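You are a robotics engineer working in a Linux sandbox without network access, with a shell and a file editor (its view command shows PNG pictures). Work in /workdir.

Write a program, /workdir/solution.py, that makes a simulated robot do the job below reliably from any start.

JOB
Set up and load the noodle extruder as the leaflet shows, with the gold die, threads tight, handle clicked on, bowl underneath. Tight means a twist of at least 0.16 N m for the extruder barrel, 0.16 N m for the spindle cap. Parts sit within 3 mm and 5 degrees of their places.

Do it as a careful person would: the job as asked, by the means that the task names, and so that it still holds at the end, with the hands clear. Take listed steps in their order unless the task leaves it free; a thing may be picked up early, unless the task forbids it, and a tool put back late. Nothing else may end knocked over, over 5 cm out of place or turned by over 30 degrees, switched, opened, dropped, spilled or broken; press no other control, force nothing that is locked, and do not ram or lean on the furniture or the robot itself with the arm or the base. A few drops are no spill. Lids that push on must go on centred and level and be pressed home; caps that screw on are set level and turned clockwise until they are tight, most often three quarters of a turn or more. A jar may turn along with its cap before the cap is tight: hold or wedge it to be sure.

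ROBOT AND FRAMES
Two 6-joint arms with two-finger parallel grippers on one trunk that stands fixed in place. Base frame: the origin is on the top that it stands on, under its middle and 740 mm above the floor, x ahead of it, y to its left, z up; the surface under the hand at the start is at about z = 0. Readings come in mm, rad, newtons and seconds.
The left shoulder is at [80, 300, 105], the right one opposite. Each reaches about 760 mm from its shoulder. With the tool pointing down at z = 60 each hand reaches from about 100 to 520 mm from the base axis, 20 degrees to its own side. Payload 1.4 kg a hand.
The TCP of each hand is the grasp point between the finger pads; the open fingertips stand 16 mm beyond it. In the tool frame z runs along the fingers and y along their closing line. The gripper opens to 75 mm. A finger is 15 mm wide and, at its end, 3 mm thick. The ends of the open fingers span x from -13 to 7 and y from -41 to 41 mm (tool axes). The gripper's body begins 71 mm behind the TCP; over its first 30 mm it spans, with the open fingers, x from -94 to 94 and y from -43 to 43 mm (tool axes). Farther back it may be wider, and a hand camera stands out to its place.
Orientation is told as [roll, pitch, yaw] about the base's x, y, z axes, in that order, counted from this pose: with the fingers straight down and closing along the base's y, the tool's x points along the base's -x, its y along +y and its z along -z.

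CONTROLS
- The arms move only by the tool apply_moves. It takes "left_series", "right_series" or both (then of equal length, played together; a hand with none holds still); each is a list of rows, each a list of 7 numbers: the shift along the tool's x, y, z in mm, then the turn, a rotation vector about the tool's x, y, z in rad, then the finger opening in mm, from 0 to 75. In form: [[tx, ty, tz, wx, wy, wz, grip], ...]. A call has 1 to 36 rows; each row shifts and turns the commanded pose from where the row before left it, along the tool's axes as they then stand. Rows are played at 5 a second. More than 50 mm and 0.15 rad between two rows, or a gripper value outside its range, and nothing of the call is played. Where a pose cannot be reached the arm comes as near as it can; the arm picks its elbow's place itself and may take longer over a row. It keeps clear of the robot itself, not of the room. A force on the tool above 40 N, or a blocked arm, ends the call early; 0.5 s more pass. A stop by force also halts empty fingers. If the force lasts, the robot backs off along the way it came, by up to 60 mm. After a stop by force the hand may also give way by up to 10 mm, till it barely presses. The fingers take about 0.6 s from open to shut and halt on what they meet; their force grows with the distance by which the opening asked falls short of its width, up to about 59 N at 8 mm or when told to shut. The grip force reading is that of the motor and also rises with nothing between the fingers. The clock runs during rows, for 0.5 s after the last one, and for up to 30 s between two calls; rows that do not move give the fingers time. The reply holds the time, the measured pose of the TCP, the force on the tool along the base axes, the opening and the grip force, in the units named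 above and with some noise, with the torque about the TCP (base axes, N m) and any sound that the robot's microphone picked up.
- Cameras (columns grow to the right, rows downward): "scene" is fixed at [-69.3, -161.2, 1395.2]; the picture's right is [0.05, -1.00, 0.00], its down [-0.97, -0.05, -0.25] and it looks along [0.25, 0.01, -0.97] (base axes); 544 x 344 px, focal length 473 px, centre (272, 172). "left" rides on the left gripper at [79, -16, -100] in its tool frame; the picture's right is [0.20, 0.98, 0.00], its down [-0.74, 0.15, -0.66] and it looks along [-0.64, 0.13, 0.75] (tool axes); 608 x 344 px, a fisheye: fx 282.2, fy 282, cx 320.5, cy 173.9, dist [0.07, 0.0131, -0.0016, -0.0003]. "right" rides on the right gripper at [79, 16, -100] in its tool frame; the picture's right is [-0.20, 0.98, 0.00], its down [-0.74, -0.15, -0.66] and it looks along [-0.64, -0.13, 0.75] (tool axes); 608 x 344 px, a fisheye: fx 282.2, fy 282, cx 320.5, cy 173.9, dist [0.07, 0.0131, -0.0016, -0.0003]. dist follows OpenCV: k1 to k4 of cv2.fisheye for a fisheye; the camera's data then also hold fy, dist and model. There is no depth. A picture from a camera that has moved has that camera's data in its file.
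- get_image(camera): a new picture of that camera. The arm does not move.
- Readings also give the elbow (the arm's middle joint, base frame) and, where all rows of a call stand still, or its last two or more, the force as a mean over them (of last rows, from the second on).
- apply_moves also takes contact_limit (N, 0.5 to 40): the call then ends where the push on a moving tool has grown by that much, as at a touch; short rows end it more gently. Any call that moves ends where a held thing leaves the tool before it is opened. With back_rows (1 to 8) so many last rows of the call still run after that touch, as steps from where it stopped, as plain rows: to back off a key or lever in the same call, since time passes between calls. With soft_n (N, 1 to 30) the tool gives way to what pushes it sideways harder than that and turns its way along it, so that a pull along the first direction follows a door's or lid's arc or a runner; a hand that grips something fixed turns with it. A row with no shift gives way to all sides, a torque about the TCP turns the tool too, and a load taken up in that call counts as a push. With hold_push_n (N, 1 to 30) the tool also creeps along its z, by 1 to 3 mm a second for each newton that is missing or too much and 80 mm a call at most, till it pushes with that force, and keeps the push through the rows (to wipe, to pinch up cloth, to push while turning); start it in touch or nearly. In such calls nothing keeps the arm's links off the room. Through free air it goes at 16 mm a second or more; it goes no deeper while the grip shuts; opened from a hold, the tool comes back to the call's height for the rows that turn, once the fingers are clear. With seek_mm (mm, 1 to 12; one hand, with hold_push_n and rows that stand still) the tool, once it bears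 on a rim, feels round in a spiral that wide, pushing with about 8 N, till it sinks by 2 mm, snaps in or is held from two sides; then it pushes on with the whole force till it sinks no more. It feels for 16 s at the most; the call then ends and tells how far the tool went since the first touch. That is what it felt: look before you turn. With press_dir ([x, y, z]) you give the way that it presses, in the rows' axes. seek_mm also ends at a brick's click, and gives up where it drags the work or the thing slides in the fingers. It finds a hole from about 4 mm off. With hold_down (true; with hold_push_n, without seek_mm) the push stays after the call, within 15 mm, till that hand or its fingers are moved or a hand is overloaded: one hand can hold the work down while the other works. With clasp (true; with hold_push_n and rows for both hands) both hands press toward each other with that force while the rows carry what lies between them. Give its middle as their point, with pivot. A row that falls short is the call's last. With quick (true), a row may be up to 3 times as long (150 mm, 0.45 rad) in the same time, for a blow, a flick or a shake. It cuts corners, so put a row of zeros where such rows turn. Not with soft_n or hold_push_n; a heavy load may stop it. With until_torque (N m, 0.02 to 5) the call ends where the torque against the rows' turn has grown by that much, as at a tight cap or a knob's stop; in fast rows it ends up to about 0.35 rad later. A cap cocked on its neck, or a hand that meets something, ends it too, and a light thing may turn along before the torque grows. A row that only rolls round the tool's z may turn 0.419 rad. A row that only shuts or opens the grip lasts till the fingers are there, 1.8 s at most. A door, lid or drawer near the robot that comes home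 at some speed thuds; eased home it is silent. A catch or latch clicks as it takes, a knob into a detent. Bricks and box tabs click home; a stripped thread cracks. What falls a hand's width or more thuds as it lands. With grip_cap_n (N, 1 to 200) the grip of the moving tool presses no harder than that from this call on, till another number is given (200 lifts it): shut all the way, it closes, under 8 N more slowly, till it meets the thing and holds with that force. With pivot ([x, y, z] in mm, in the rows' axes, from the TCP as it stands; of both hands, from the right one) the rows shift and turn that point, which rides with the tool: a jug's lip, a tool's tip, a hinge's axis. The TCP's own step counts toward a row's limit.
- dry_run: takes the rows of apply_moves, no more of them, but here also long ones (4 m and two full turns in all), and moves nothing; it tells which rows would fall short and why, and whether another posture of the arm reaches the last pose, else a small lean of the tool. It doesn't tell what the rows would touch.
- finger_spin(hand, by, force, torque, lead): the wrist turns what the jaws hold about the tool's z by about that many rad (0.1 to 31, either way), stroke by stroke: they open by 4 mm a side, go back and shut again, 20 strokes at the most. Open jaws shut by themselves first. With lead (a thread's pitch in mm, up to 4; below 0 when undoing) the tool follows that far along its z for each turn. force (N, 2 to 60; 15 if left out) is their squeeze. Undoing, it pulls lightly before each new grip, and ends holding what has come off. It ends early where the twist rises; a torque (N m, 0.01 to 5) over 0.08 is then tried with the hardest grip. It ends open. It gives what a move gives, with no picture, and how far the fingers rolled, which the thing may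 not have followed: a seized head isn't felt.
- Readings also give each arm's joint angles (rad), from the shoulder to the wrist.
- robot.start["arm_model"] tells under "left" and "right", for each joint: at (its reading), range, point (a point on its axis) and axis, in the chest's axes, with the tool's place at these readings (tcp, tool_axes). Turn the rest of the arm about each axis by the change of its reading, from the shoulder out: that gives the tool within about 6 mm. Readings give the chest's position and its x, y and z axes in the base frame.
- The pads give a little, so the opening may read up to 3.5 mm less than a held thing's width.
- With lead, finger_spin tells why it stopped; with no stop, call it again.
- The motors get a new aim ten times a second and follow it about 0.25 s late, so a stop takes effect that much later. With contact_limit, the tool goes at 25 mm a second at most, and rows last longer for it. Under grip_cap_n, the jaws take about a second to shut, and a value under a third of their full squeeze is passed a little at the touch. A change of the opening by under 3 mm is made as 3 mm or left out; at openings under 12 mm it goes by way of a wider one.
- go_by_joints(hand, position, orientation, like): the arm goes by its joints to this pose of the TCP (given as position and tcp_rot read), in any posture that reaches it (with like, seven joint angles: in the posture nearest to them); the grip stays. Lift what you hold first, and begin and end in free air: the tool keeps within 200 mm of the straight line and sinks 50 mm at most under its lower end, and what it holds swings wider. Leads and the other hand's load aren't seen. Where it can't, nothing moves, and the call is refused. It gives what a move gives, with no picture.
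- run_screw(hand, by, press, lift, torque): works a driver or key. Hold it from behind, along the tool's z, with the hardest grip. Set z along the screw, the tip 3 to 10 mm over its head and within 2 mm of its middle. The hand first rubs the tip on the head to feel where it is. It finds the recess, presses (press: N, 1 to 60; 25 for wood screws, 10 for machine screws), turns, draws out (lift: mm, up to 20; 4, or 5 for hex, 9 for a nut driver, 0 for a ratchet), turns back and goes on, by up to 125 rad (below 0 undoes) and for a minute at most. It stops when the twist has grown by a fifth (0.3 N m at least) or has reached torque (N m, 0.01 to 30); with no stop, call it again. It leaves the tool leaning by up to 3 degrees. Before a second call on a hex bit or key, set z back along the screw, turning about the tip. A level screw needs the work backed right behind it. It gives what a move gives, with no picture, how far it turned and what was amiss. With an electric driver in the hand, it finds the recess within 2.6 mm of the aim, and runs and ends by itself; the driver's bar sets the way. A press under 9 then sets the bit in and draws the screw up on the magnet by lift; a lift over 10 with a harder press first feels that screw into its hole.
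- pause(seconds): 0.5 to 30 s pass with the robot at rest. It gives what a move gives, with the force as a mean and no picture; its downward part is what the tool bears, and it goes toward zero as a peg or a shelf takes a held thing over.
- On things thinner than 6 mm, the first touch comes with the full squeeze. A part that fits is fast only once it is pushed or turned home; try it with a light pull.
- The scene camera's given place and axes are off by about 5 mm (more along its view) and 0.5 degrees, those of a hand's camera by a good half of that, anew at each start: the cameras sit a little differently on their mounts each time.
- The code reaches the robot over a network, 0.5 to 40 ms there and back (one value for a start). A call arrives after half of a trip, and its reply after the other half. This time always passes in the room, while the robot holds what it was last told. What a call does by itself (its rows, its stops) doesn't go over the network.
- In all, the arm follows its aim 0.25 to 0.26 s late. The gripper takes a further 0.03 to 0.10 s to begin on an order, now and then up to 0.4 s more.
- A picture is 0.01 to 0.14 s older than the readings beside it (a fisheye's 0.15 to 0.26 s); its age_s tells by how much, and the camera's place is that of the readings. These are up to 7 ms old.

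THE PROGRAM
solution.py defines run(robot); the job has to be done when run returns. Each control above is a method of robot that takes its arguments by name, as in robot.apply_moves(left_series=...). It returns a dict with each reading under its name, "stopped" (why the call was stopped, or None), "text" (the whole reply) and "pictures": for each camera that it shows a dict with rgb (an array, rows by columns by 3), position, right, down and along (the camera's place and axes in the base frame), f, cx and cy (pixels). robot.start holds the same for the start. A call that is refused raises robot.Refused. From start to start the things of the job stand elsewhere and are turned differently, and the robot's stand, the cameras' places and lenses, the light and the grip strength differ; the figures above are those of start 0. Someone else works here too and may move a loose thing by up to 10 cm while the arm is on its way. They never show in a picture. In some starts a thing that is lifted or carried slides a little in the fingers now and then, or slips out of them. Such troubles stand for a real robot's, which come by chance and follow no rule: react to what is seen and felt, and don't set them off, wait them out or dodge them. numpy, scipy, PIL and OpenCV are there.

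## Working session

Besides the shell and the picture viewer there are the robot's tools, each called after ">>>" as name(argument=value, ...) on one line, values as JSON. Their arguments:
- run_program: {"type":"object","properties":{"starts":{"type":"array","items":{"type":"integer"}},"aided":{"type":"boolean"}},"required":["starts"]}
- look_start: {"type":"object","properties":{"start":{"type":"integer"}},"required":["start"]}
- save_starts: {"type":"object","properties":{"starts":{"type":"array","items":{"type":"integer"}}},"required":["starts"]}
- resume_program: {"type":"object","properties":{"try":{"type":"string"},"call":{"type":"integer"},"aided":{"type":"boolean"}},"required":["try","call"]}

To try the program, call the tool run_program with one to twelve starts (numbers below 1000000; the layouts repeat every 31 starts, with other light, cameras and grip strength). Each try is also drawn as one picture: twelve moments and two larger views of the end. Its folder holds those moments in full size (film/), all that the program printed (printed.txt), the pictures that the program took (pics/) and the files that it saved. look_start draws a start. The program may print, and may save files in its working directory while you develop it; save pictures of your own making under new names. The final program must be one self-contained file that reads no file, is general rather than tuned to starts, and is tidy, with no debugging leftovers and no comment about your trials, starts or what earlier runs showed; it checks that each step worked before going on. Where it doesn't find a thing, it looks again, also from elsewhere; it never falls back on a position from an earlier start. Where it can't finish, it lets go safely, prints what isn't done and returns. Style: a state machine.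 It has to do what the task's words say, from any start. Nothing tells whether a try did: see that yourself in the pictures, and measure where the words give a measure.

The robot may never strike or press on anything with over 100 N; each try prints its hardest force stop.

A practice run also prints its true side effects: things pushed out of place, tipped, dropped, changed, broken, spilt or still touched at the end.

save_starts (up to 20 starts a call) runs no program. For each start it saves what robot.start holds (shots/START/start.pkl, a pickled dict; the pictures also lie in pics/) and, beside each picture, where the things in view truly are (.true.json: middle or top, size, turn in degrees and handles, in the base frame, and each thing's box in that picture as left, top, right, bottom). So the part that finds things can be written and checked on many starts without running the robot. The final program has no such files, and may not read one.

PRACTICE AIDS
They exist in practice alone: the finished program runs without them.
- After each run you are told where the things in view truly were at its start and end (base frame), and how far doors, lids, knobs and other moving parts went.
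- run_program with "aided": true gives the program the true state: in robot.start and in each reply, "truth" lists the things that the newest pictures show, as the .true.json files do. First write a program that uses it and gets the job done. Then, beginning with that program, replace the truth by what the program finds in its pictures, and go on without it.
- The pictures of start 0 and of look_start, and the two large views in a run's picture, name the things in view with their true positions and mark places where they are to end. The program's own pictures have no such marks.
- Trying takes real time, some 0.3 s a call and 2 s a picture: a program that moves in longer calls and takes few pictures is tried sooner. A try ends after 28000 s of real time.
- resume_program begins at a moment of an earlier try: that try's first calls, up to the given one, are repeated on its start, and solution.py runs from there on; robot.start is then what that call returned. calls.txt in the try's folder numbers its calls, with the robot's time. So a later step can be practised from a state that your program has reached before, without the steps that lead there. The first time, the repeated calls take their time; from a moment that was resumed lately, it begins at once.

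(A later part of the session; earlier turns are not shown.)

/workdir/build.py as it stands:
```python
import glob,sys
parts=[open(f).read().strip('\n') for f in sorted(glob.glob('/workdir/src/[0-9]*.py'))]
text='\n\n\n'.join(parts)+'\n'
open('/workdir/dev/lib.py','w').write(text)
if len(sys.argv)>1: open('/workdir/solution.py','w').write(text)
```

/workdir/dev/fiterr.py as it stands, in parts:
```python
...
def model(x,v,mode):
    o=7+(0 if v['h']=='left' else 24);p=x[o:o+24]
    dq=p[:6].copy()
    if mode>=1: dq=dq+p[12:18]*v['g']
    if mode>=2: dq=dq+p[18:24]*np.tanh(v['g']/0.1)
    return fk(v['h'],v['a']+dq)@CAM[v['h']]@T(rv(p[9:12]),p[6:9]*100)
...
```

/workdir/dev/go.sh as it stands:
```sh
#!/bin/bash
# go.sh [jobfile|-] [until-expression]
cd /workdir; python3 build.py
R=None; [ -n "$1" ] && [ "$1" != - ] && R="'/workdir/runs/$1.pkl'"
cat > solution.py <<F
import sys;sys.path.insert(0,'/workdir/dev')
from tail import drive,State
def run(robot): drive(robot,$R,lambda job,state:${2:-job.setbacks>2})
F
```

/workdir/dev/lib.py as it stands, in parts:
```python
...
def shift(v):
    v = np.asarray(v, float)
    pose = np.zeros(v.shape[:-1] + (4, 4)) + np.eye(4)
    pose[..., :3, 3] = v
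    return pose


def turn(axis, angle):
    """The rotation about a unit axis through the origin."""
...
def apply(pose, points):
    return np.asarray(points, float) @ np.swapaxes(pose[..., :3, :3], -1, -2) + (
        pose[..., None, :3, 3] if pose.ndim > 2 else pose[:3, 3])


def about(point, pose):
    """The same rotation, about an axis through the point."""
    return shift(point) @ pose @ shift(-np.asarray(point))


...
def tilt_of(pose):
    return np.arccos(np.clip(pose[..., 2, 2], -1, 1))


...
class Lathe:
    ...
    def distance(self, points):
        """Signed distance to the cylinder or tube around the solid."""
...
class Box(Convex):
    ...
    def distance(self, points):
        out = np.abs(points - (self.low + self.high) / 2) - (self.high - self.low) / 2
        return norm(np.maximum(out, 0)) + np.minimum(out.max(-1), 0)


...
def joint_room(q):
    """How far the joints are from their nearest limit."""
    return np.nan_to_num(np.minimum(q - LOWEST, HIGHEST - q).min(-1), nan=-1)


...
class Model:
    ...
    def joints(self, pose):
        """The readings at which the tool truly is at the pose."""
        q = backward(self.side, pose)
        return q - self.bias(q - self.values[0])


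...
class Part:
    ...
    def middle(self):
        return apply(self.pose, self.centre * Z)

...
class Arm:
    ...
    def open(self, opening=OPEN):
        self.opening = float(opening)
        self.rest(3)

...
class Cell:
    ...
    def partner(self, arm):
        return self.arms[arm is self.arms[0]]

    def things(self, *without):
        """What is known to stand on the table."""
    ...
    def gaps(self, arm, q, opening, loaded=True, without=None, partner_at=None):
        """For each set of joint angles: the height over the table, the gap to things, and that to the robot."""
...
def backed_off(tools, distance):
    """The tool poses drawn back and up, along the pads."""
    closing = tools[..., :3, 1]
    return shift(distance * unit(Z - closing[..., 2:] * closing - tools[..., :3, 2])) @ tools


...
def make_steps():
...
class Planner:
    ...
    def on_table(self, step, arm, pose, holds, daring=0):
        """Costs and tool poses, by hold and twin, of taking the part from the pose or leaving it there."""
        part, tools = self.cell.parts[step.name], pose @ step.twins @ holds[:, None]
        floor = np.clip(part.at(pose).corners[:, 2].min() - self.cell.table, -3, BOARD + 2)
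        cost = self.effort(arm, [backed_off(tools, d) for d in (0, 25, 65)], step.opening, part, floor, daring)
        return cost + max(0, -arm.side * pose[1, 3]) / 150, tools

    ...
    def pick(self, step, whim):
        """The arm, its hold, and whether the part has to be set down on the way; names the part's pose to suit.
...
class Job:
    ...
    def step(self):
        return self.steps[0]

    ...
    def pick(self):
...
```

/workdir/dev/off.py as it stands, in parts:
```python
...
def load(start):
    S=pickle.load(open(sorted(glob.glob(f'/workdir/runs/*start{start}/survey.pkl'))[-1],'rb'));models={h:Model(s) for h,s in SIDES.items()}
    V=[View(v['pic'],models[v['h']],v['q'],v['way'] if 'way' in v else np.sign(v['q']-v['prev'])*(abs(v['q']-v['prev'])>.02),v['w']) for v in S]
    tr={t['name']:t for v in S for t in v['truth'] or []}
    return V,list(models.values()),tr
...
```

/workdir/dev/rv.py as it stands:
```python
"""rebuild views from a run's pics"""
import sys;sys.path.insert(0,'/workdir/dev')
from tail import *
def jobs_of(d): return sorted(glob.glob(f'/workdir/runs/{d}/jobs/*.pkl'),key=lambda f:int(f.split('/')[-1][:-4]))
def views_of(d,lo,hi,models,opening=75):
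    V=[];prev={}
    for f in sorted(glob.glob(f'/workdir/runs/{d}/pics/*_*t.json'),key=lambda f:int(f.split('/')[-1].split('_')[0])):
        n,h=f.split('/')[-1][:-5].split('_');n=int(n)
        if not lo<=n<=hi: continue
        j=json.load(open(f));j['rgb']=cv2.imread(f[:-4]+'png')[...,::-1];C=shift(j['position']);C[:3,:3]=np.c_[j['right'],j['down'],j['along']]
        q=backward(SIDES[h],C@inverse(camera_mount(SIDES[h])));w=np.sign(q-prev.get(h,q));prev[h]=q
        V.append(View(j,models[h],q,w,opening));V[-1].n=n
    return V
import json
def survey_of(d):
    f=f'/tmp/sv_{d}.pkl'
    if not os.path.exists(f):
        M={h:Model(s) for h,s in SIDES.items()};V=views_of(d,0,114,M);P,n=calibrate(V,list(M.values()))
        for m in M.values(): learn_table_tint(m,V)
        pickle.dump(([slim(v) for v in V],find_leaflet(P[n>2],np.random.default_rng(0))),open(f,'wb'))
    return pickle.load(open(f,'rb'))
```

```bash
cd /workdir/dev; cat > t55.py <<'E'
from rv import *
Arm.may_take=lambda a,tools,o:True
for f in sys.argv[1:]:
    job,state,n,truth=pickle.load(open(f'/workdir/runs/{f}.pkl','rb'))
    P,c=job.planner,job.cell;st={s.name:s for s in make_steps()}[job.step.name];p=c.parts[st.name];t=time.time()
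    arm,hold,rel=P.pick(st,0);q=arm.model.joints(np.array([backed_off(p.pose@hold,d) for d in (0,25,65)]))
    print(f,arm.name,round(tilt_of(hold@DOWN)/DEG),rel,c.gaps(arm,q,st.opening,False,p,[PARK*c.partner(arm).mirror]).min(0),joint_room(q).min()/DEG,round(time.time()-t))
E
python3 t55.py 046_start71/jobs/180 046_start73/jobs/659
cat > t56.py <<'E'
from rv import *
import collections
rng=np.random.default_rng(int(sys.argv[1]));steps=make_steps();N=collections.Counter()
for r in sys.argv[2:]:
    job=pickle.load(open(jobs_of(r)[0],'rb'))[0];P,c=job.planner,job.cell
    for st in steps:
        p=c.parts[st.name];p0=p.pose
        if p0 is None: continue
        k=0
        while k<6:
            a=rng.uniform(0,6.28);p.pose=shift(rng.uniform(40,100)*np.array([np.cos(a),np.sin(a),0]))@about(apply(p0,p.centre*Z),turn(Z,rng.uniform(-3.14,3.14)))@p0
            if min(o.distance(p.corners).min() for o in c.things(p)+[TRUNK])<15 or p.middle[0]>480 or p.middle[0]<60: continue
            k+=1
            for d in (0,.5,1,2):
                if d==2 or np.isfinite(min(P.on_table(st,arm,p.pose,st.holds,d)[0].min() for arm in c.arms)): break
            N[st.name,d]+=1
            if d: print(r,st.name,d,p.middle.round(),p.pose[:3,2 if p.round else 0].round(1),flush=True)
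        p.pose=p0
print(sorted(N.items()))
E
python3 t56.py 0 046_start7{0,1,2,3} 040_start6{2,3,4,5} > /tmp/a.txt & python3 t56.py 1 046_start7{4,5,6,7} 040_start6{6,7,8,9} > /tmp/b.txt; wait; cat /tmp/a.txt /tmp/b.txt
```

```text
046_start71/jobs/180 left 65 False [10.64 27.3  -4.87] 5.101080869656238 7
046_start73/jobs/659 right 3 True [12.47  5.77 23.46] 18.22281227388985 1
046_start70 handle 2 [ 351. -255.   18.] [-0.6 -0.8 -0. ]
046_start73 handle 2 [ 318. -304.   15.] [ 0.9 -0.5 -0. ]
046_start73 bowl 1 [ 165. -365.   28.] [-0. -0.  1.]
046_start73 bowl 0.5 [ 181. -337.   28.] [-0.  0.  1.]
040_start63 cap 1 [164. 291.  38.] [ 0.4 -0.9 -0. ]
040_start63 cap 0.5 [165. 264.  38.] [-0. -1. -0.]
040_start65 handle 1 [ 269. -285.   13.] [-1.  -0.3 -0. ]
[(('barrel', 0), 48), (('bowl', 0), 46), (('bowl', 0.5), 1), (('bowl', 1), 1), (('cap', 0), 46), (('cap', 0.5), 1), (('cap', 1), 1), (('dough', 0), 48), (('gold die', 0), 48), (('handle', 0), 45), (('handle', 1), 1), (('handle', 2), 2), (('piston', 0), 48)]
046_start74 piston 0.5 [ 75. -72.   9.] [-0.  0.  1.]
046_start74 piston 0.5 [ 76. -68.   9.] [-0.  0.  1.]
046_start74 handle 1 [ 257. -232.   16.] [-0.7 -0.7  0. ]
046_start74 handle 2 [ 294. -238.   16.] [ 0.4 -0.9  0. ]
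046_start74 handle 2 [ 304. -244.   16.] [-0.8  0.7  0. ]
046_start76 handle 2 [ 203. -274.   17.] [ 1.  0. -0.]
[(('barrel', 0), 48), (('bowl', 0), 48), (('cap', 0), 48), (('dough', 0), 48), (('gold die', 0), 48), (('handle', 0), 44), (('handle', 1), 1), (('handle', 2), 3), (('piston', 0), 46), (('piston', 0.5), 2)]
```

```bash
cd /workdir; dev/go.sh - 'job.setbacks>5'
```

```text
(no output)
```

>>> run_program(starts=[71,78,79,80,81,82,83,84], aided=true)

```text
start 71: the program ran to its end; ended at 1673 s after 806 calls; force stops 0; side effects: none; picture: runs/048_start71/film.png
truly, at the start (base frame, mm): noodle extruder stand middle [258.0, 1.0, 47.0], turned -89.0 degrees; round hole die middle [396.0, 242.0, 11.0], turned 119.0 degrees; buckwheat dough roll middle [322.0, -133.0, 39.0], turned 144.0 degrees; extruder piston middle [102.0, -142.0, 12.0], turned -116.0 degrees; blue noodle bowl middle [295.0, -397.0, 26.0], turned -90.0 degrees; extruder barrel middle [169.0, 311.0, 28.0], turned -78.0 degrees; spindle cap middle [347.0, 378.0, 29.0], turned -98.0 degrees; spindle handle middle [300.0, -301.0, 19.0], turned -90.0 degrees; dough board middle [300.0, -295.0, 4.0], turned -90.0 degrees; extruder parts board middle [281.0, 319.0, 4.0], turned -74.0 degrees; slotted die middle [236.0, 439.0, 19.0], turned -74.0 degrees; purple towel middle [641.0, -440.0, 23.0], its own corners [[645.0, -359.0, 3.0], [530.0, -457.0, 9.0], [741.0, -499.0, 3.0], [609.0, -366.0, 48.0]], 27% lying open; noodle extruder leaflet middle [562.0, 32.0, 133.0], turned -85.0 degrees
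truly, at the end (base frame, mm): noodle extruder stand middle [258.0, 1.0, 47.0], turned -89.0 degrees; blue noodle bowl middle [263.0, 1.0, 35.0], turned 16.0 degrees; extruder barrel middle [263.0, 1.0, 120.0], turned 102.0 degrees; spindle cap middle [263.0, 1.0, 193.0], turned 24.0 degrees; spindle handle middle [263.0, 1.0, 239.0], turned 111.0 degrees; extruder parts board middle [281.0, 319.0, 4.0], turned -74.0 degrees; dough board middle [300.0, -295.0, 4.0], turned -90.0 degrees; slotted die middle [236.0, 439.0, 19.0], turned -74.0 degrees; purple towel middle [641.0, -440.0, 23.0], its own corners [[645.0, -359.0, 3.0], [530.0, -457.0, 9.0], [741.0, -499.0, 3.0], [609.0, -366.0, 48.0]], 27% lying open; noodle extruder leaflet middle [562.0, 32.0, 133.0], turned -85.0 degrees
truly, parts that move: noodle press thickness dial turns from 0 (shut) to 100 (open) degrees: 0 at the start, 0 to 0 on the way, 0 at the end

start 78: the program ran to its end; ended at 1644 s after 780 calls; force stops 0; side effects: none; picture: runs/048_start78/film.png
truly, at the start (base frame, mm): noodle extruder stand middle [300.0, 184.0, 47.0], turned -86.0 degrees; round hole die middle [225.0, 480.0, 16.0], turned 84.0 degrees; buckwheat dough roll middle [69.0, -89.0, 31.0], turned -142.0 degrees; extruder piston middle [351.0, -45.0, 20.0], turned -133.0 degrees; blue noodle bowl middle [312.0, -197.0, 26.0], turned -91.0 degrees; extruder barrel middle [349.0, 556.0, 35.0], turned 79.0 degrees; spindle cap middle [382.0, 443.0, 37.0], turned 93.0 degrees; spindle handle middle [320.0, -101.0, 19.0], turned -91.0 degrees; noodle extruder leaflet middle [570.0, 229.0, 133.0], turned -89.0 degrees; dough board middle [320.0, -95.0, 4.0], turned -91.0 degrees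; extruder parts board middle [303.0, 504.0, 4.0], turned -88.0 degrees; purple towel middle [641.0, -240.0, 23.0], its own corners [[645.0, -159.0, 3.0], [530.0, -257.0, 9.0], [741.0, -299.0, 3.0], [609.0, -166.0, 48.0]], 27% lying open; slotted die middle [288.0, 632.0, 19.0], turned -88.0 degrees
truly, at the end (base frame, mm): noodle extruder stand middle [300.0, 184.0, 47.0], turned -86.0 degrees; blue noodle bowl middle [306.0, 184.0, 35.0], turned -12.0 degrees; extruder barrel middle [305.0, 184.0, 120.0], turned -135.0 degrees; spindle cap middle [305.0, 184.0, 193.0], turned 157.0 degrees; spindle handle middle [305.0, 184.0, 239.0], turned -87.0 degrees; extruder parts board middle [303.0, 504.0, 4.0], turned -88.0 degrees; noodle extruder leaflet middle [570.0, 229.0, 133.0], turned -89.0 degrees; slotted die middle [288.0, 632.0, 19.0], turned -88.0 degrees; dough board middle [320.0, -95.0, 4.0], turned -91.0 degrees; purple towel middle [641.0, -240.0, 23.0], its own corners [[645.0, -159.0, 3.0], [530.0, -257.0, 9.0], [741.0, -299.0, 3.0], [609.0, -166.0, 48.0]], 27% lying open

start 79: the program ran to its end; ended at 1696 s after 806 calls; force stops 0; side effects: none; picture: runs/048_start79/film.png
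truly, at the start (base frame, mm): noodle extruder stand middle [290.0, 205.0, 47.0], turned -90.0 degrees; round hole die middle [389.0, 437.0, 19.0], turned -25.0 degrees; buckwheat dough roll middle [356.0, -42.0, 39.0], turned -31.0 degrees; extruder piston middle [116.0, -89.0, 12.0], turned -172.0 degrees; blue noodle bowl middle [314.0, -198.0, 26.0], turned -87.0 degrees; extruder barrel middle [383.0, 52.0, 32.0], turned 48.0 degrees; spindle cap middle [290.0, 393.0, 37.0], turned -76.0 degrees; spindle handle middle [314.0, -102.0, 19.0], turned -87.0 degrees; noodle extruder leaflet middle [549.0, 196.0, 133.0], turned -89.0 degrees; dough board middle [314.0, -96.0, 4.0], turned -87.0 degrees; purple towel middle [641.0, -240.0, 23.0], its own corners [[645.0, -159.0, 3.0], [530.0, -257.0, 9.0], [741.0, -299.0, 3.0], [609.0, -166.0, 48.0]], 27% lying open; extruder parts board middle [330.0, 539.0, 4.0], turned -80.0 degrees; slotted die middle [298.0, 663.0, 19.0], turned -80.0 degrees
truly, at the end (base frame, mm): noodle extruder stand middle [291.0, 205.0, 47.0], turned -90.0 degrees; blue noodle bowl middle [296.0, 204.0, 35.0], turned -5.0 degrees; extruder barrel middle [296.0, 205.0, 120.0], turned -170.0 degrees; spindle cap middle [296.0, 205.0, 193.0], turned 167.0 degrees; spindle handle middle [296.0, 205.0, 239.0], turned -91.0 degrees; extruder parts board middle [330.0, 539.0, 4.0], turned -80.0 degrees; noodle extruder leaflet middle [549.0, 196.0, 133.0], turned -89.0 degrees; dough board middle [314.0, -96.0, 4.0], turned -87.0 degrees; slotted die middle [298.0, 663.0, 19.0], turned -80.0 degrees; purple towel middle [641.0, -240.0, 23.0], its own corners [[645.0, -159.0, 3.0], [530.0, -257.0, 9.0], [741.0, -299.0, 3.0], [609.0, -166.0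, 48.0]], 27% lying open

start 80: the program ran to its end; ended at 361 s after 152 calls; force stops 0; side effects: none; picture: runs/048_start80/film.png
truly, at the start (base frame, mm): noodle extruder stand middle [269.0, 20.0, 47.0], turned -86.0 degrees; round hole die middle [316.0, 384.0, 16.0], turned 49.0 degrees; buckwheat dough roll middle [303.0, -207.0, 39.0], turned 101.0 degrees; extruder piston middle [304.0, -124.0, 18.0], turned 80.0 degrees; blue noodle bowl middle [245.0, -397.0, 26.0], turned -90.0 degrees; extruder barrel middle [358.0, 233.0, 28.0], turned 77.0 degrees; spindle cap middle [190.0, 193.0, 37.0], turned 92.0 degrees; spindle handle middle [250.0, -301.0, 19.0], turned -90.0 degrees; dough board middle [250.0, -295.0, 4.0], turned -90.0 degrees; extruder parts board middle [241.0, 316.0, 4.0], turned -89.0 degrees; slotted die middle [230.0, 444.0, 19.0], turned -89.0 degrees; purple towel middle [591.0, -440.0, 23.0], its own corners [[595.0, -359.0, 3.0], [480.0, -457.0, 9.0], [691.0, -499.0, 3.0], [559.0, -366.0, 48.0]], 27% lying open; noodle extruder leaflet middle [528.0, -3.0, 133.0], turned -85.0 degrees
truly, at the end (base frame, mm): noodle extruder stand middle [269.0, 20.0, 47.0], turned -86.0 degrees; round hole die middle [368.0, 320.0, 11.0], turned 38.0 degrees; buckwheat dough roll middle [303.0, -207.0, 39.0], turned 101.0 degrees; extruder piston middle [304.0, -124.0, 18.0], turned 80.0 degrees; blue noodle bowl middle [245.0, -397.0, 26.0], turned -90.0 degrees; extruder barrel middle [358.0, 233.0, 28.0], turned 77.0 degrees; spindle cap middle [190.0, 193.0, 37.0], turned 136.0 degrees; spindle handle middle [250.0, -301.0, 19.0], turned -90.0 degrees; slotted die middle [230.0, 444.0, 19.0],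 turned -89.0 degrees; dough board middle [250.0, -295.0, 4.0], turned -90.0 degrees; extruder parts board middle [241.0, 316.0, 4.0], turned -89.0 degrees; purple towel middle [591.0, -440.0, 23.0], its own corners [[595.0, -359.0, 3.0], [480.0, -457.0, 9.0], [691.0, -499.0, 3.0], [559.0, -366.0, 48.0]], 27% lying open; noodle extruder leaflet middle [528.0, -3.0, 133.0], turned -85.0 degrees
truly, parts that move: noodle press thickness dial turns from 0 (shut) to 100 (open) degrees: 0 at the start, 0 to 0 on the way, 0 at the end

start 81: the program ran to its end; ended at 1123 s after 539 calls; force stops 0; side effects: nx dough broken; picture: runs/048_start81/film.png
truly, at the start (base frame, mm): noodle extruder stand middle [314.0, 212.0, 47.0], turned -86.0 degrees; round hole die middle [90.0, 532.0, 11.0], turned 56.0 degrees; buckwheat dough roll middle [340.0, 0.0, 39.0], turned 60.0 degrees; extruder piston middle [90.0, 58.0, 12.0], turned -59.0 degrees; blue noodle bowl middle [387.0, -218.0, 23.0], turned 165.0 degrees; extruder barrel middle [381.0, 409.0, 33.0], turned -26.0 degrees; spindle cap middle [483.0, 553.0, 21.0], turned -62.0 degrees; spindle handle middle [300.0, -101.0, 19.0], turned -90.0 degrees; noodle extruder leaflet middle [546.0, 180.0, 133.0], turned -88.0 degrees; dough board middle [300.0, -95.0, 4.0], turned -90.0 degrees; extruder parts board middle [321.0, 529.0, 4.0], turned -94.0 degrees; purple towel middle [641.0, -240.0, 23.0], its own corners [[645.0, -159.0, 3.0], [530.0, -257.0, 9.0], [741.0, -299.0, 3.0], [609.0, -166.0, 48.0]], 27% lying open; slotted die middle [320.0, 657.0, 19.0], turned -94.0 degrees
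truly, at the end (base frame, mm): noodle extruder stand middle [228.0, 191.0, 47.0], turned -87.0 degrees; round hole die middle [232.0, 191.0, 92.0], turned -74.0 degrees; buckwheat dough roll middle [340.0, -2.0, 39.0], turned 60.0 degrees; extruder piston middle [90.0, 58.0, 12.0], turned -59.0 degrees; blue noodle bowl middle [387.0, -218.0, 23.0], turned 165.0 degrees; extruder barrel middle [233.0, 191.0, 120.0], turned 112.0 degrees; spindle cap middle [483.0, 553.0, 21.0], turned -62.0 degrees; spindle handle middle [300.0, -101.0, 19.0], turned -90.0 degrees; dough board middle [300.0, -95.0, 4.0], turned -90.0 degrees; noodle extruder leaflet middle [546.0, 180.0, 133.0], turned -88.0 degrees; extruder parts board middle [321.0, 529.0, 4.0], turned -94.0 degrees; slotted die middle [320.0, 657.0, 19.0], turned -94.0 degrees; purple towel middle [641.0, -240.0, 23.0], its own corners [[645.0, -159.0, 3.0], [530.0, -257.0, 9.0], [741.0, -299.0, 3.0], [609.0, -166.0, 48.0]], 27% lying open

start 82: the program ran to its end; ended at 1732 s after 825 calls; force stops 0; side effects: none; picture: runs/048_start82/film.png
truly, at the start (base frame, mm): noodle extruder stand middle [276.0, 171.0, 47.0], turned -90.0 degrees; round hole die middle [356.0, 353.0, 11.0], turned -144.0 degrees; buckwheat dough roll middle [306.0, -31.0, 39.0], turned -59.0 degrees; extruder piston middle [178.0, 22.0, 17.0], turned -95.0 degrees; blue noodle bowl middle [366.0, -255.0, 23.0], turned -150.0 degrees; extruder barrel middle [31.0, 470.0, 28.0], turned 27.0 degrees; spindle cap middle [217.0, 392.0, 37.0], turned 134.0 degrees; spindle handle middle [270.0, -134.0, 19.0], turned -84.0 degrees; noodle extruder leaflet middle [548.0, 178.0, 133.0], turned -91.0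 degrees; purple towel middle [591.0, -290.0, 23.0], its own corners [[595.0, -209.0, 3.0], [480.0, -307.0, 9.0], [691.0, -349.0, 3.0], [559.0, -216.0, 48.0]], 27% lying open; dough board middle [269.0, -128.0, 4.0], turned -84.0 degrees; extruder parts board middle [242.0, 476.0, 4.0], turned -93.0 degrees; slotted die middle [238.0, 605.0, 19.0], turned -93.0 degrees; noodle press thickness dial middle [798.0, 490.0, 150.0], turned to 0.0 degrees (shut 0.0, open 100.0)
truly, at the end (base frame, mm): noodle extruder stand middle [274.0, 170.0, 47.0], turned -92.0 degrees; blue noodle bowl middle [279.0, 171.0, 35.0], turned -140.0 degrees; extruder barrel middle [279.0, 170.0, 120.0], turned 169.0 degrees; spindle cap middle [279.0, 170.0, 193.0], turned 109.0 degrees; spindle handle middle [279.0, 170.0, 239.0], turned -91.0 degrees; extruder parts board middle [242.0, 476.0, 4.0], turned -93.0 degrees; dough board middle [269.0, -128.0, 4.0], turned -84.0 degrees; noodle extruder leaflet middle [548.0, 178.0, 133.0], turned -91.0 degrees; purple towel middle [591.0, -290.0, 23.0], its own corners [[595.0, -209.0, 3.0], [480.0, -307.0, 9.0], [691.0, -349.0, 3.0], [559.0, -216.0, 48.0]], 27% lying open
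truly, parts that move: noodle press thickness dial turns from 0 (shut) to 100 (open) degrees: 0 at the start, 0 to 0 on the way, 0 at the end

start 83: the program ran to its end; ended at 1536 s after 728 calls; force stops 0; side effects: none; picture: runs/048_start83/film.png
truly, at the start (base frame, mm): noodle extruder stand middle [264.0, 103.0, 47.0], turned -86.0 degrees; round hole die middle [420.0, 174.0, 11.0], turned 0.0 degrees; buckwheat dough roll middle [305.0, -52.0, 39.0], turned -116.0 degrees; extruder piston middle [129.0, -164.0, 12.0], turned 81.0 degrees; blue noodle bowl middle [414.0, -301.0, 23.0], turned 29.0 degrees; extruder barrel middle [306.0, 278.0, 36.0], turned -69.0 degrees; spindle cap middle [330.0, 430.0, 41.0], turned 42.0 degrees; spindle handle middle [336.0, -201.0, 19.0], turned -94.0 degrees; dough board middle [337.0, -195.0, 4.0], turned -94.0 degrees; extruder parts board middle [274.0, 436.0, 4.0], turned -84.0 degrees; noodle extruder leaflet middle [595.0, 138.0, 133.0], turned -101.0 degrees; purple towel middle [641.0, -340.0, 23.0], its own corners [[645.0, -259.0, 3.0], [530.0, -357.0, 9.0], [741.0, -399.0, 3.0], [609.0, -266.0, 48.0]], 27% lying open; slotted die middle [252.0, 562.0, 19.0], turned -84.0 degrees
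truly, at the end (base frame, mm): noodle extruder stand middle [265.0, 104.0, 47.0], turned -86.0 degrees; blue noodle bowl middle [270.0, 105.0, 35.0], turned 41.0 degrees; extruder barrel middle [270.0, 104.0, 120.0], turned -169.0 degrees; spindle cap middle [270.0, 104.0, 193.0], turned 93.0 degrees; spindle handle middle [270.0, 104.0, 239.0], turned -56.0 degrees; extruder parts board middle [274.0, 436.0, 4.0], turned -84.0 degrees; dough board middle [337.0, -195.0, 4.0], turned -94.0 degrees; noodle extruder leaflet middle [595.0, 138.0, 133.0], turned -101.0 degrees; purple towel middle [641.0, -340.0, 23.0], its own corners [[645.0, -259.0, 3.0], [530.0, -357.0, 9.0], [741.0, -399.0, 3.0], [609.0, -266.0, 48.0]], 27% lying open

start 84: the program ran to its end; ended at 3040 s after 1225 calls; force stops 0; side effects: none; picture: runs/048_start84/film.png
truly, at the start (base frame, mm): noodle extruder stand middle [293.0, -115.0, 47.0], turned -85.0 degrees; round hole die middle [221.0, 261.0, 15.0], turned 96.0 degrees; buckwheat dough roll middle [358.0, -255.0, 39.0], turned 166.0 degrees; extruder piston middle [247.0, -326.0, 16.0], turned 70.0 degrees; blue noodle bowl middle [399.0, -546.0, 23.0], turned 22.0 degrees; extruder barrel middle [381.0, 61.0, 32.0], turned 28.0 degrees; spindle cap middle [349.0, 193.0, 37.0], turned -70.0 degrees; spindle handle middle [324.0, -400.0, 19.0], turned -94.0 degrees; slotted die middle [305.0, 335.0, 19.0], turned -97.0 degrees; dough board middle [324.0, -394.0, 4.0], turned -94.0 degrees; extruder parts board middle [300.0, 207.0, 4.0], turned -97.0 degrees; noodle extruder leaflet middle [545.0, -123.0, 133.0], turned -91.0 degrees; lamp roof middle [377.0, -400.0, -173.0], turned -90.0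 degrees; lamp cover board middle [305.0, -400.0, -187.0], turned -90.0 degrees; purple towel middle [641.0, -540.0, 23.0], its own corners [[645.0, -459.0, 3.0], [530.0, -557.0, 9.0], [741.0, -599.0, 3.0], [609.0, -466.0, 48.0]], 27% lying open; mirror pan middle [231.0, -400.0, -172.0], turned -90.0 degrees
truly, at the end (base frame, mm): noodle extruder stand middle [293.0, -115.0, 47.0], turned -86.0 degrees; blue noodle bowl middle [399.0, -546.0, 23.0], turned 22.0 degrees; extruder barrel middle [298.0, -114.0, 120.0], turned -146.0 degrees; spindle cap middle [437.0, 114.0, 21.0], turned 130.0 degrees; spindle handle middle [324.0, -400.0, 19.0], turned -94.0 degrees; slotted die middle [305.0, 335.0, 19.0], turned -97.0 degrees; dough board middle [324.0, -394.0, 4.0], turned -94.0 degrees; extruder parts board middle [300.0, 207.0, 4.0], turned -97.0 degrees; noodle extruder leaflet middle [546.0, -125.0, 133.0], turned -91.0 degrees; mirror pan middle [231.0, -400.0, -172.0], turned -90.0 degrees; lamp roof middle [377.0, -400.0, -173.0], turned -90.0 degrees; lamp cover board middle [305.0, -400.0, -187.0], turned -90.0 degrees; purple towel middle [641.0, -540.0, 23.0], its own corners [[645.0, -459.0, 3.0], [530.0, -557.0, 9.0], [741.0, -599.0, 3.0], [609.0, -466.0, 48.0]], 27% lying open
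truly, parts that move: noodle press thickness dial turns from 0 (shut) to 100 (open) degrees: 0 at the start, 0 to 0 on the way, 0 at the end
```

```bash
cd /workdir; for s in 71 78 79 80 81 82 83 84; do echo == $s; grep -E "^[A-Z_]+: |Error|END|RUB|STOP|moved|REFUSED|DRY|relay True|no viewp" runs/048_start$s/out.txt | grep -v "torque grew" | cut -c1-150; done
```

```text
== 71
PICK: the piston is not where it was
[537]   RUB [ 0.6  1.3 12.4]
[636]   plan right lean 3 relay True
[806] END [] t=1673 real=2241
== 78
[180]   plan left lean 115 relay True
[211]   DRY right hand would fall short: row 9 (row 9: the arm would meet the other arm; short by 50.0 mm and 0.14 rad; an
[263]   RUB [-0.5 -0.4 12.3]
[432]   DRY left hand would fall short: row 8, 9, 10, 11 (row 8: the arm would meet the other arm; short by 64.0 mm and 0.
[448]   no viewpoint right
[448]   no viewpoint right
[448]   no viewpoint right
[635]   DRY left hand would fall short: row 8, 9, 10, 11 (row 8: the arm would meet the other arm; short by 92.0 mm and 0.
[690]   RUB [ 0.9  0.2 15.1]
[780] END [] t=1644 real=2188
== 79
[123]   TRUTH moved spindle cap [290.0, 393.0, 37.0] -> [299.0, 394.0, 37.0] -76.0 7.0
PICK: the gold die is not where it was
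[219]   DRY left hand would fall short: row 9, 10, 11 (row 9: the arm would meet the other arm; short by 30.0 mm and 0.035
[236]   no viewpoint right
[236]   no viewpoint right
[236]   no viewpoint right
[434]   DRY left hand would fall short: row 7, 8, 9, 10, 11 (row 7: the arm would meet the other arm; short by 40.0 mm and
PICK: the cap lies differently
[665]   DRY left hand would fall short: row 7, 8, 9, 10, 11 (row 7: the arm would meet the other arm; short by 36.0 mm and
[715]   RUB [ 1.  -0.5 15.9]
[806] END [] t=1696 real=2178
== 80
PICK: the gold die is not where it was
PICK: no grasp takes the gold die to its place
PICK: no grasp takes the gold die to its place
PICK: no grasp takes the gold die to its place
PICK: no grasp takes the gold die to its place
PICK: no grasp takes the gold die to its place
[152] END ['gold die', 'barrel', 'dough', 'piston', 'cap', 'handle', 'bowl'] t=361 real=544
== 81
[27]   TRUTH moved noodle extruder stand [314.0, 212.0, 47.0] -> [227.0, 191.0, 47.0] -86.0 -86.0
SURVEY: the stand was not found
[464]   STOP stopped in row 1 (right hand): the held thing left the tool; the commanded pose is now the measured one [0.03, -0.05, -0.02] [0.01, 0.03,
PICK: stopped in row 1 (right hand): the held thing left the tool; the commanded pose is now the measured one
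PICK: the dough lies differently
PICK: the fingers did not close on the dough
PICK: the fingers did not close on the dough
PICK: the fingers did not close on the dough
PICK: the fingers did not close on the dough
[539] END ['dough', 'piston', 'cap', 'handle', 'bowl'] t=1123 real=1334
== 82
[237]   RUB [ 3.1  1.6 12.1]
[611]   plan right lean 3 relay True
[645]   DRY left hand would fall short: row 10, 11 (row 10: the arm would meet the other arm; short by 35.0 mm and 0.0 rad
[825] END [] t=1732 real=2246
== 83
[225]   RUB [ 0.1  2.2 12.3]
[382]   DRY left hand would fall short: row 8, 9, 10, 11 (row 8: the arm would meet the other arm; short by 54.0 mm and 0.
[728] END [] t=1536 real=2095
== 84
[129]   TRUTH moved extruder barrel [381.0, 61.0, 32.0] -> [400.0, 28.0, 28.0] 28.0 -54.0
[130]   TRUTH moved extruder barrel [400.0, 28.0, 28.0] -> [414.0, 4.0, 28.0] -54.0 -46.0
[213]   RUB [-3.9  1.1  7. ]
SEAT: the gold die does not go in
PICK: the barrel is not where it was
[347]   RUB [-1.1 -1.3 12.2]
[586]   STOP stopped in row 9 (left hand): the held thing left the tool; the commanded pose is now the measured one [0.0, -0.03, -0.06] [0.06, -0.05, 
PICK: stopped in row 9 (left hand): the held thing left the tool; the commanded pose is now the measured one
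FIND: the cap was not found
FIND: the cap was not found
FIND: the cap was not found
FIND: the cap was not found
FIND: the cap was not found
[1225] END ['cap', 'handle', 'bowl'] t=3040 real=3405
```

```bash
cd /workdir; ls; wc -l src/*.py; ls runs | tail -30
```

```text
build.py
dev
pics
runs
shots
solution.py
src
start0
view
    33 src/00_head.py
    80 src/10_geometry.py
   110 src/20_shapes.py
   105 src/30_kinematics.py
   263 src/40_calibration.py
    87 src/50_parts.py
   251 src/55_vision.py
   179 src/60_arm.py
   185 src/70_cell.py
   195 src/75_steps.py
   483 src/80_job.py
  1971 total
043_start69
044_start62
044_start63
044_start65
044_start69
045_start62
045_start63
045_start64
045_start65
045_start66
045_start67
045_start68
045_start69
046_start70
046_start71
046_start72
046_start73
046_start74
046_start75
046_start76
046_start77
047_start0
048_start71
048_start78
048_start79
048_start80
048_start81
048_start82
048_start83
048_start84
```

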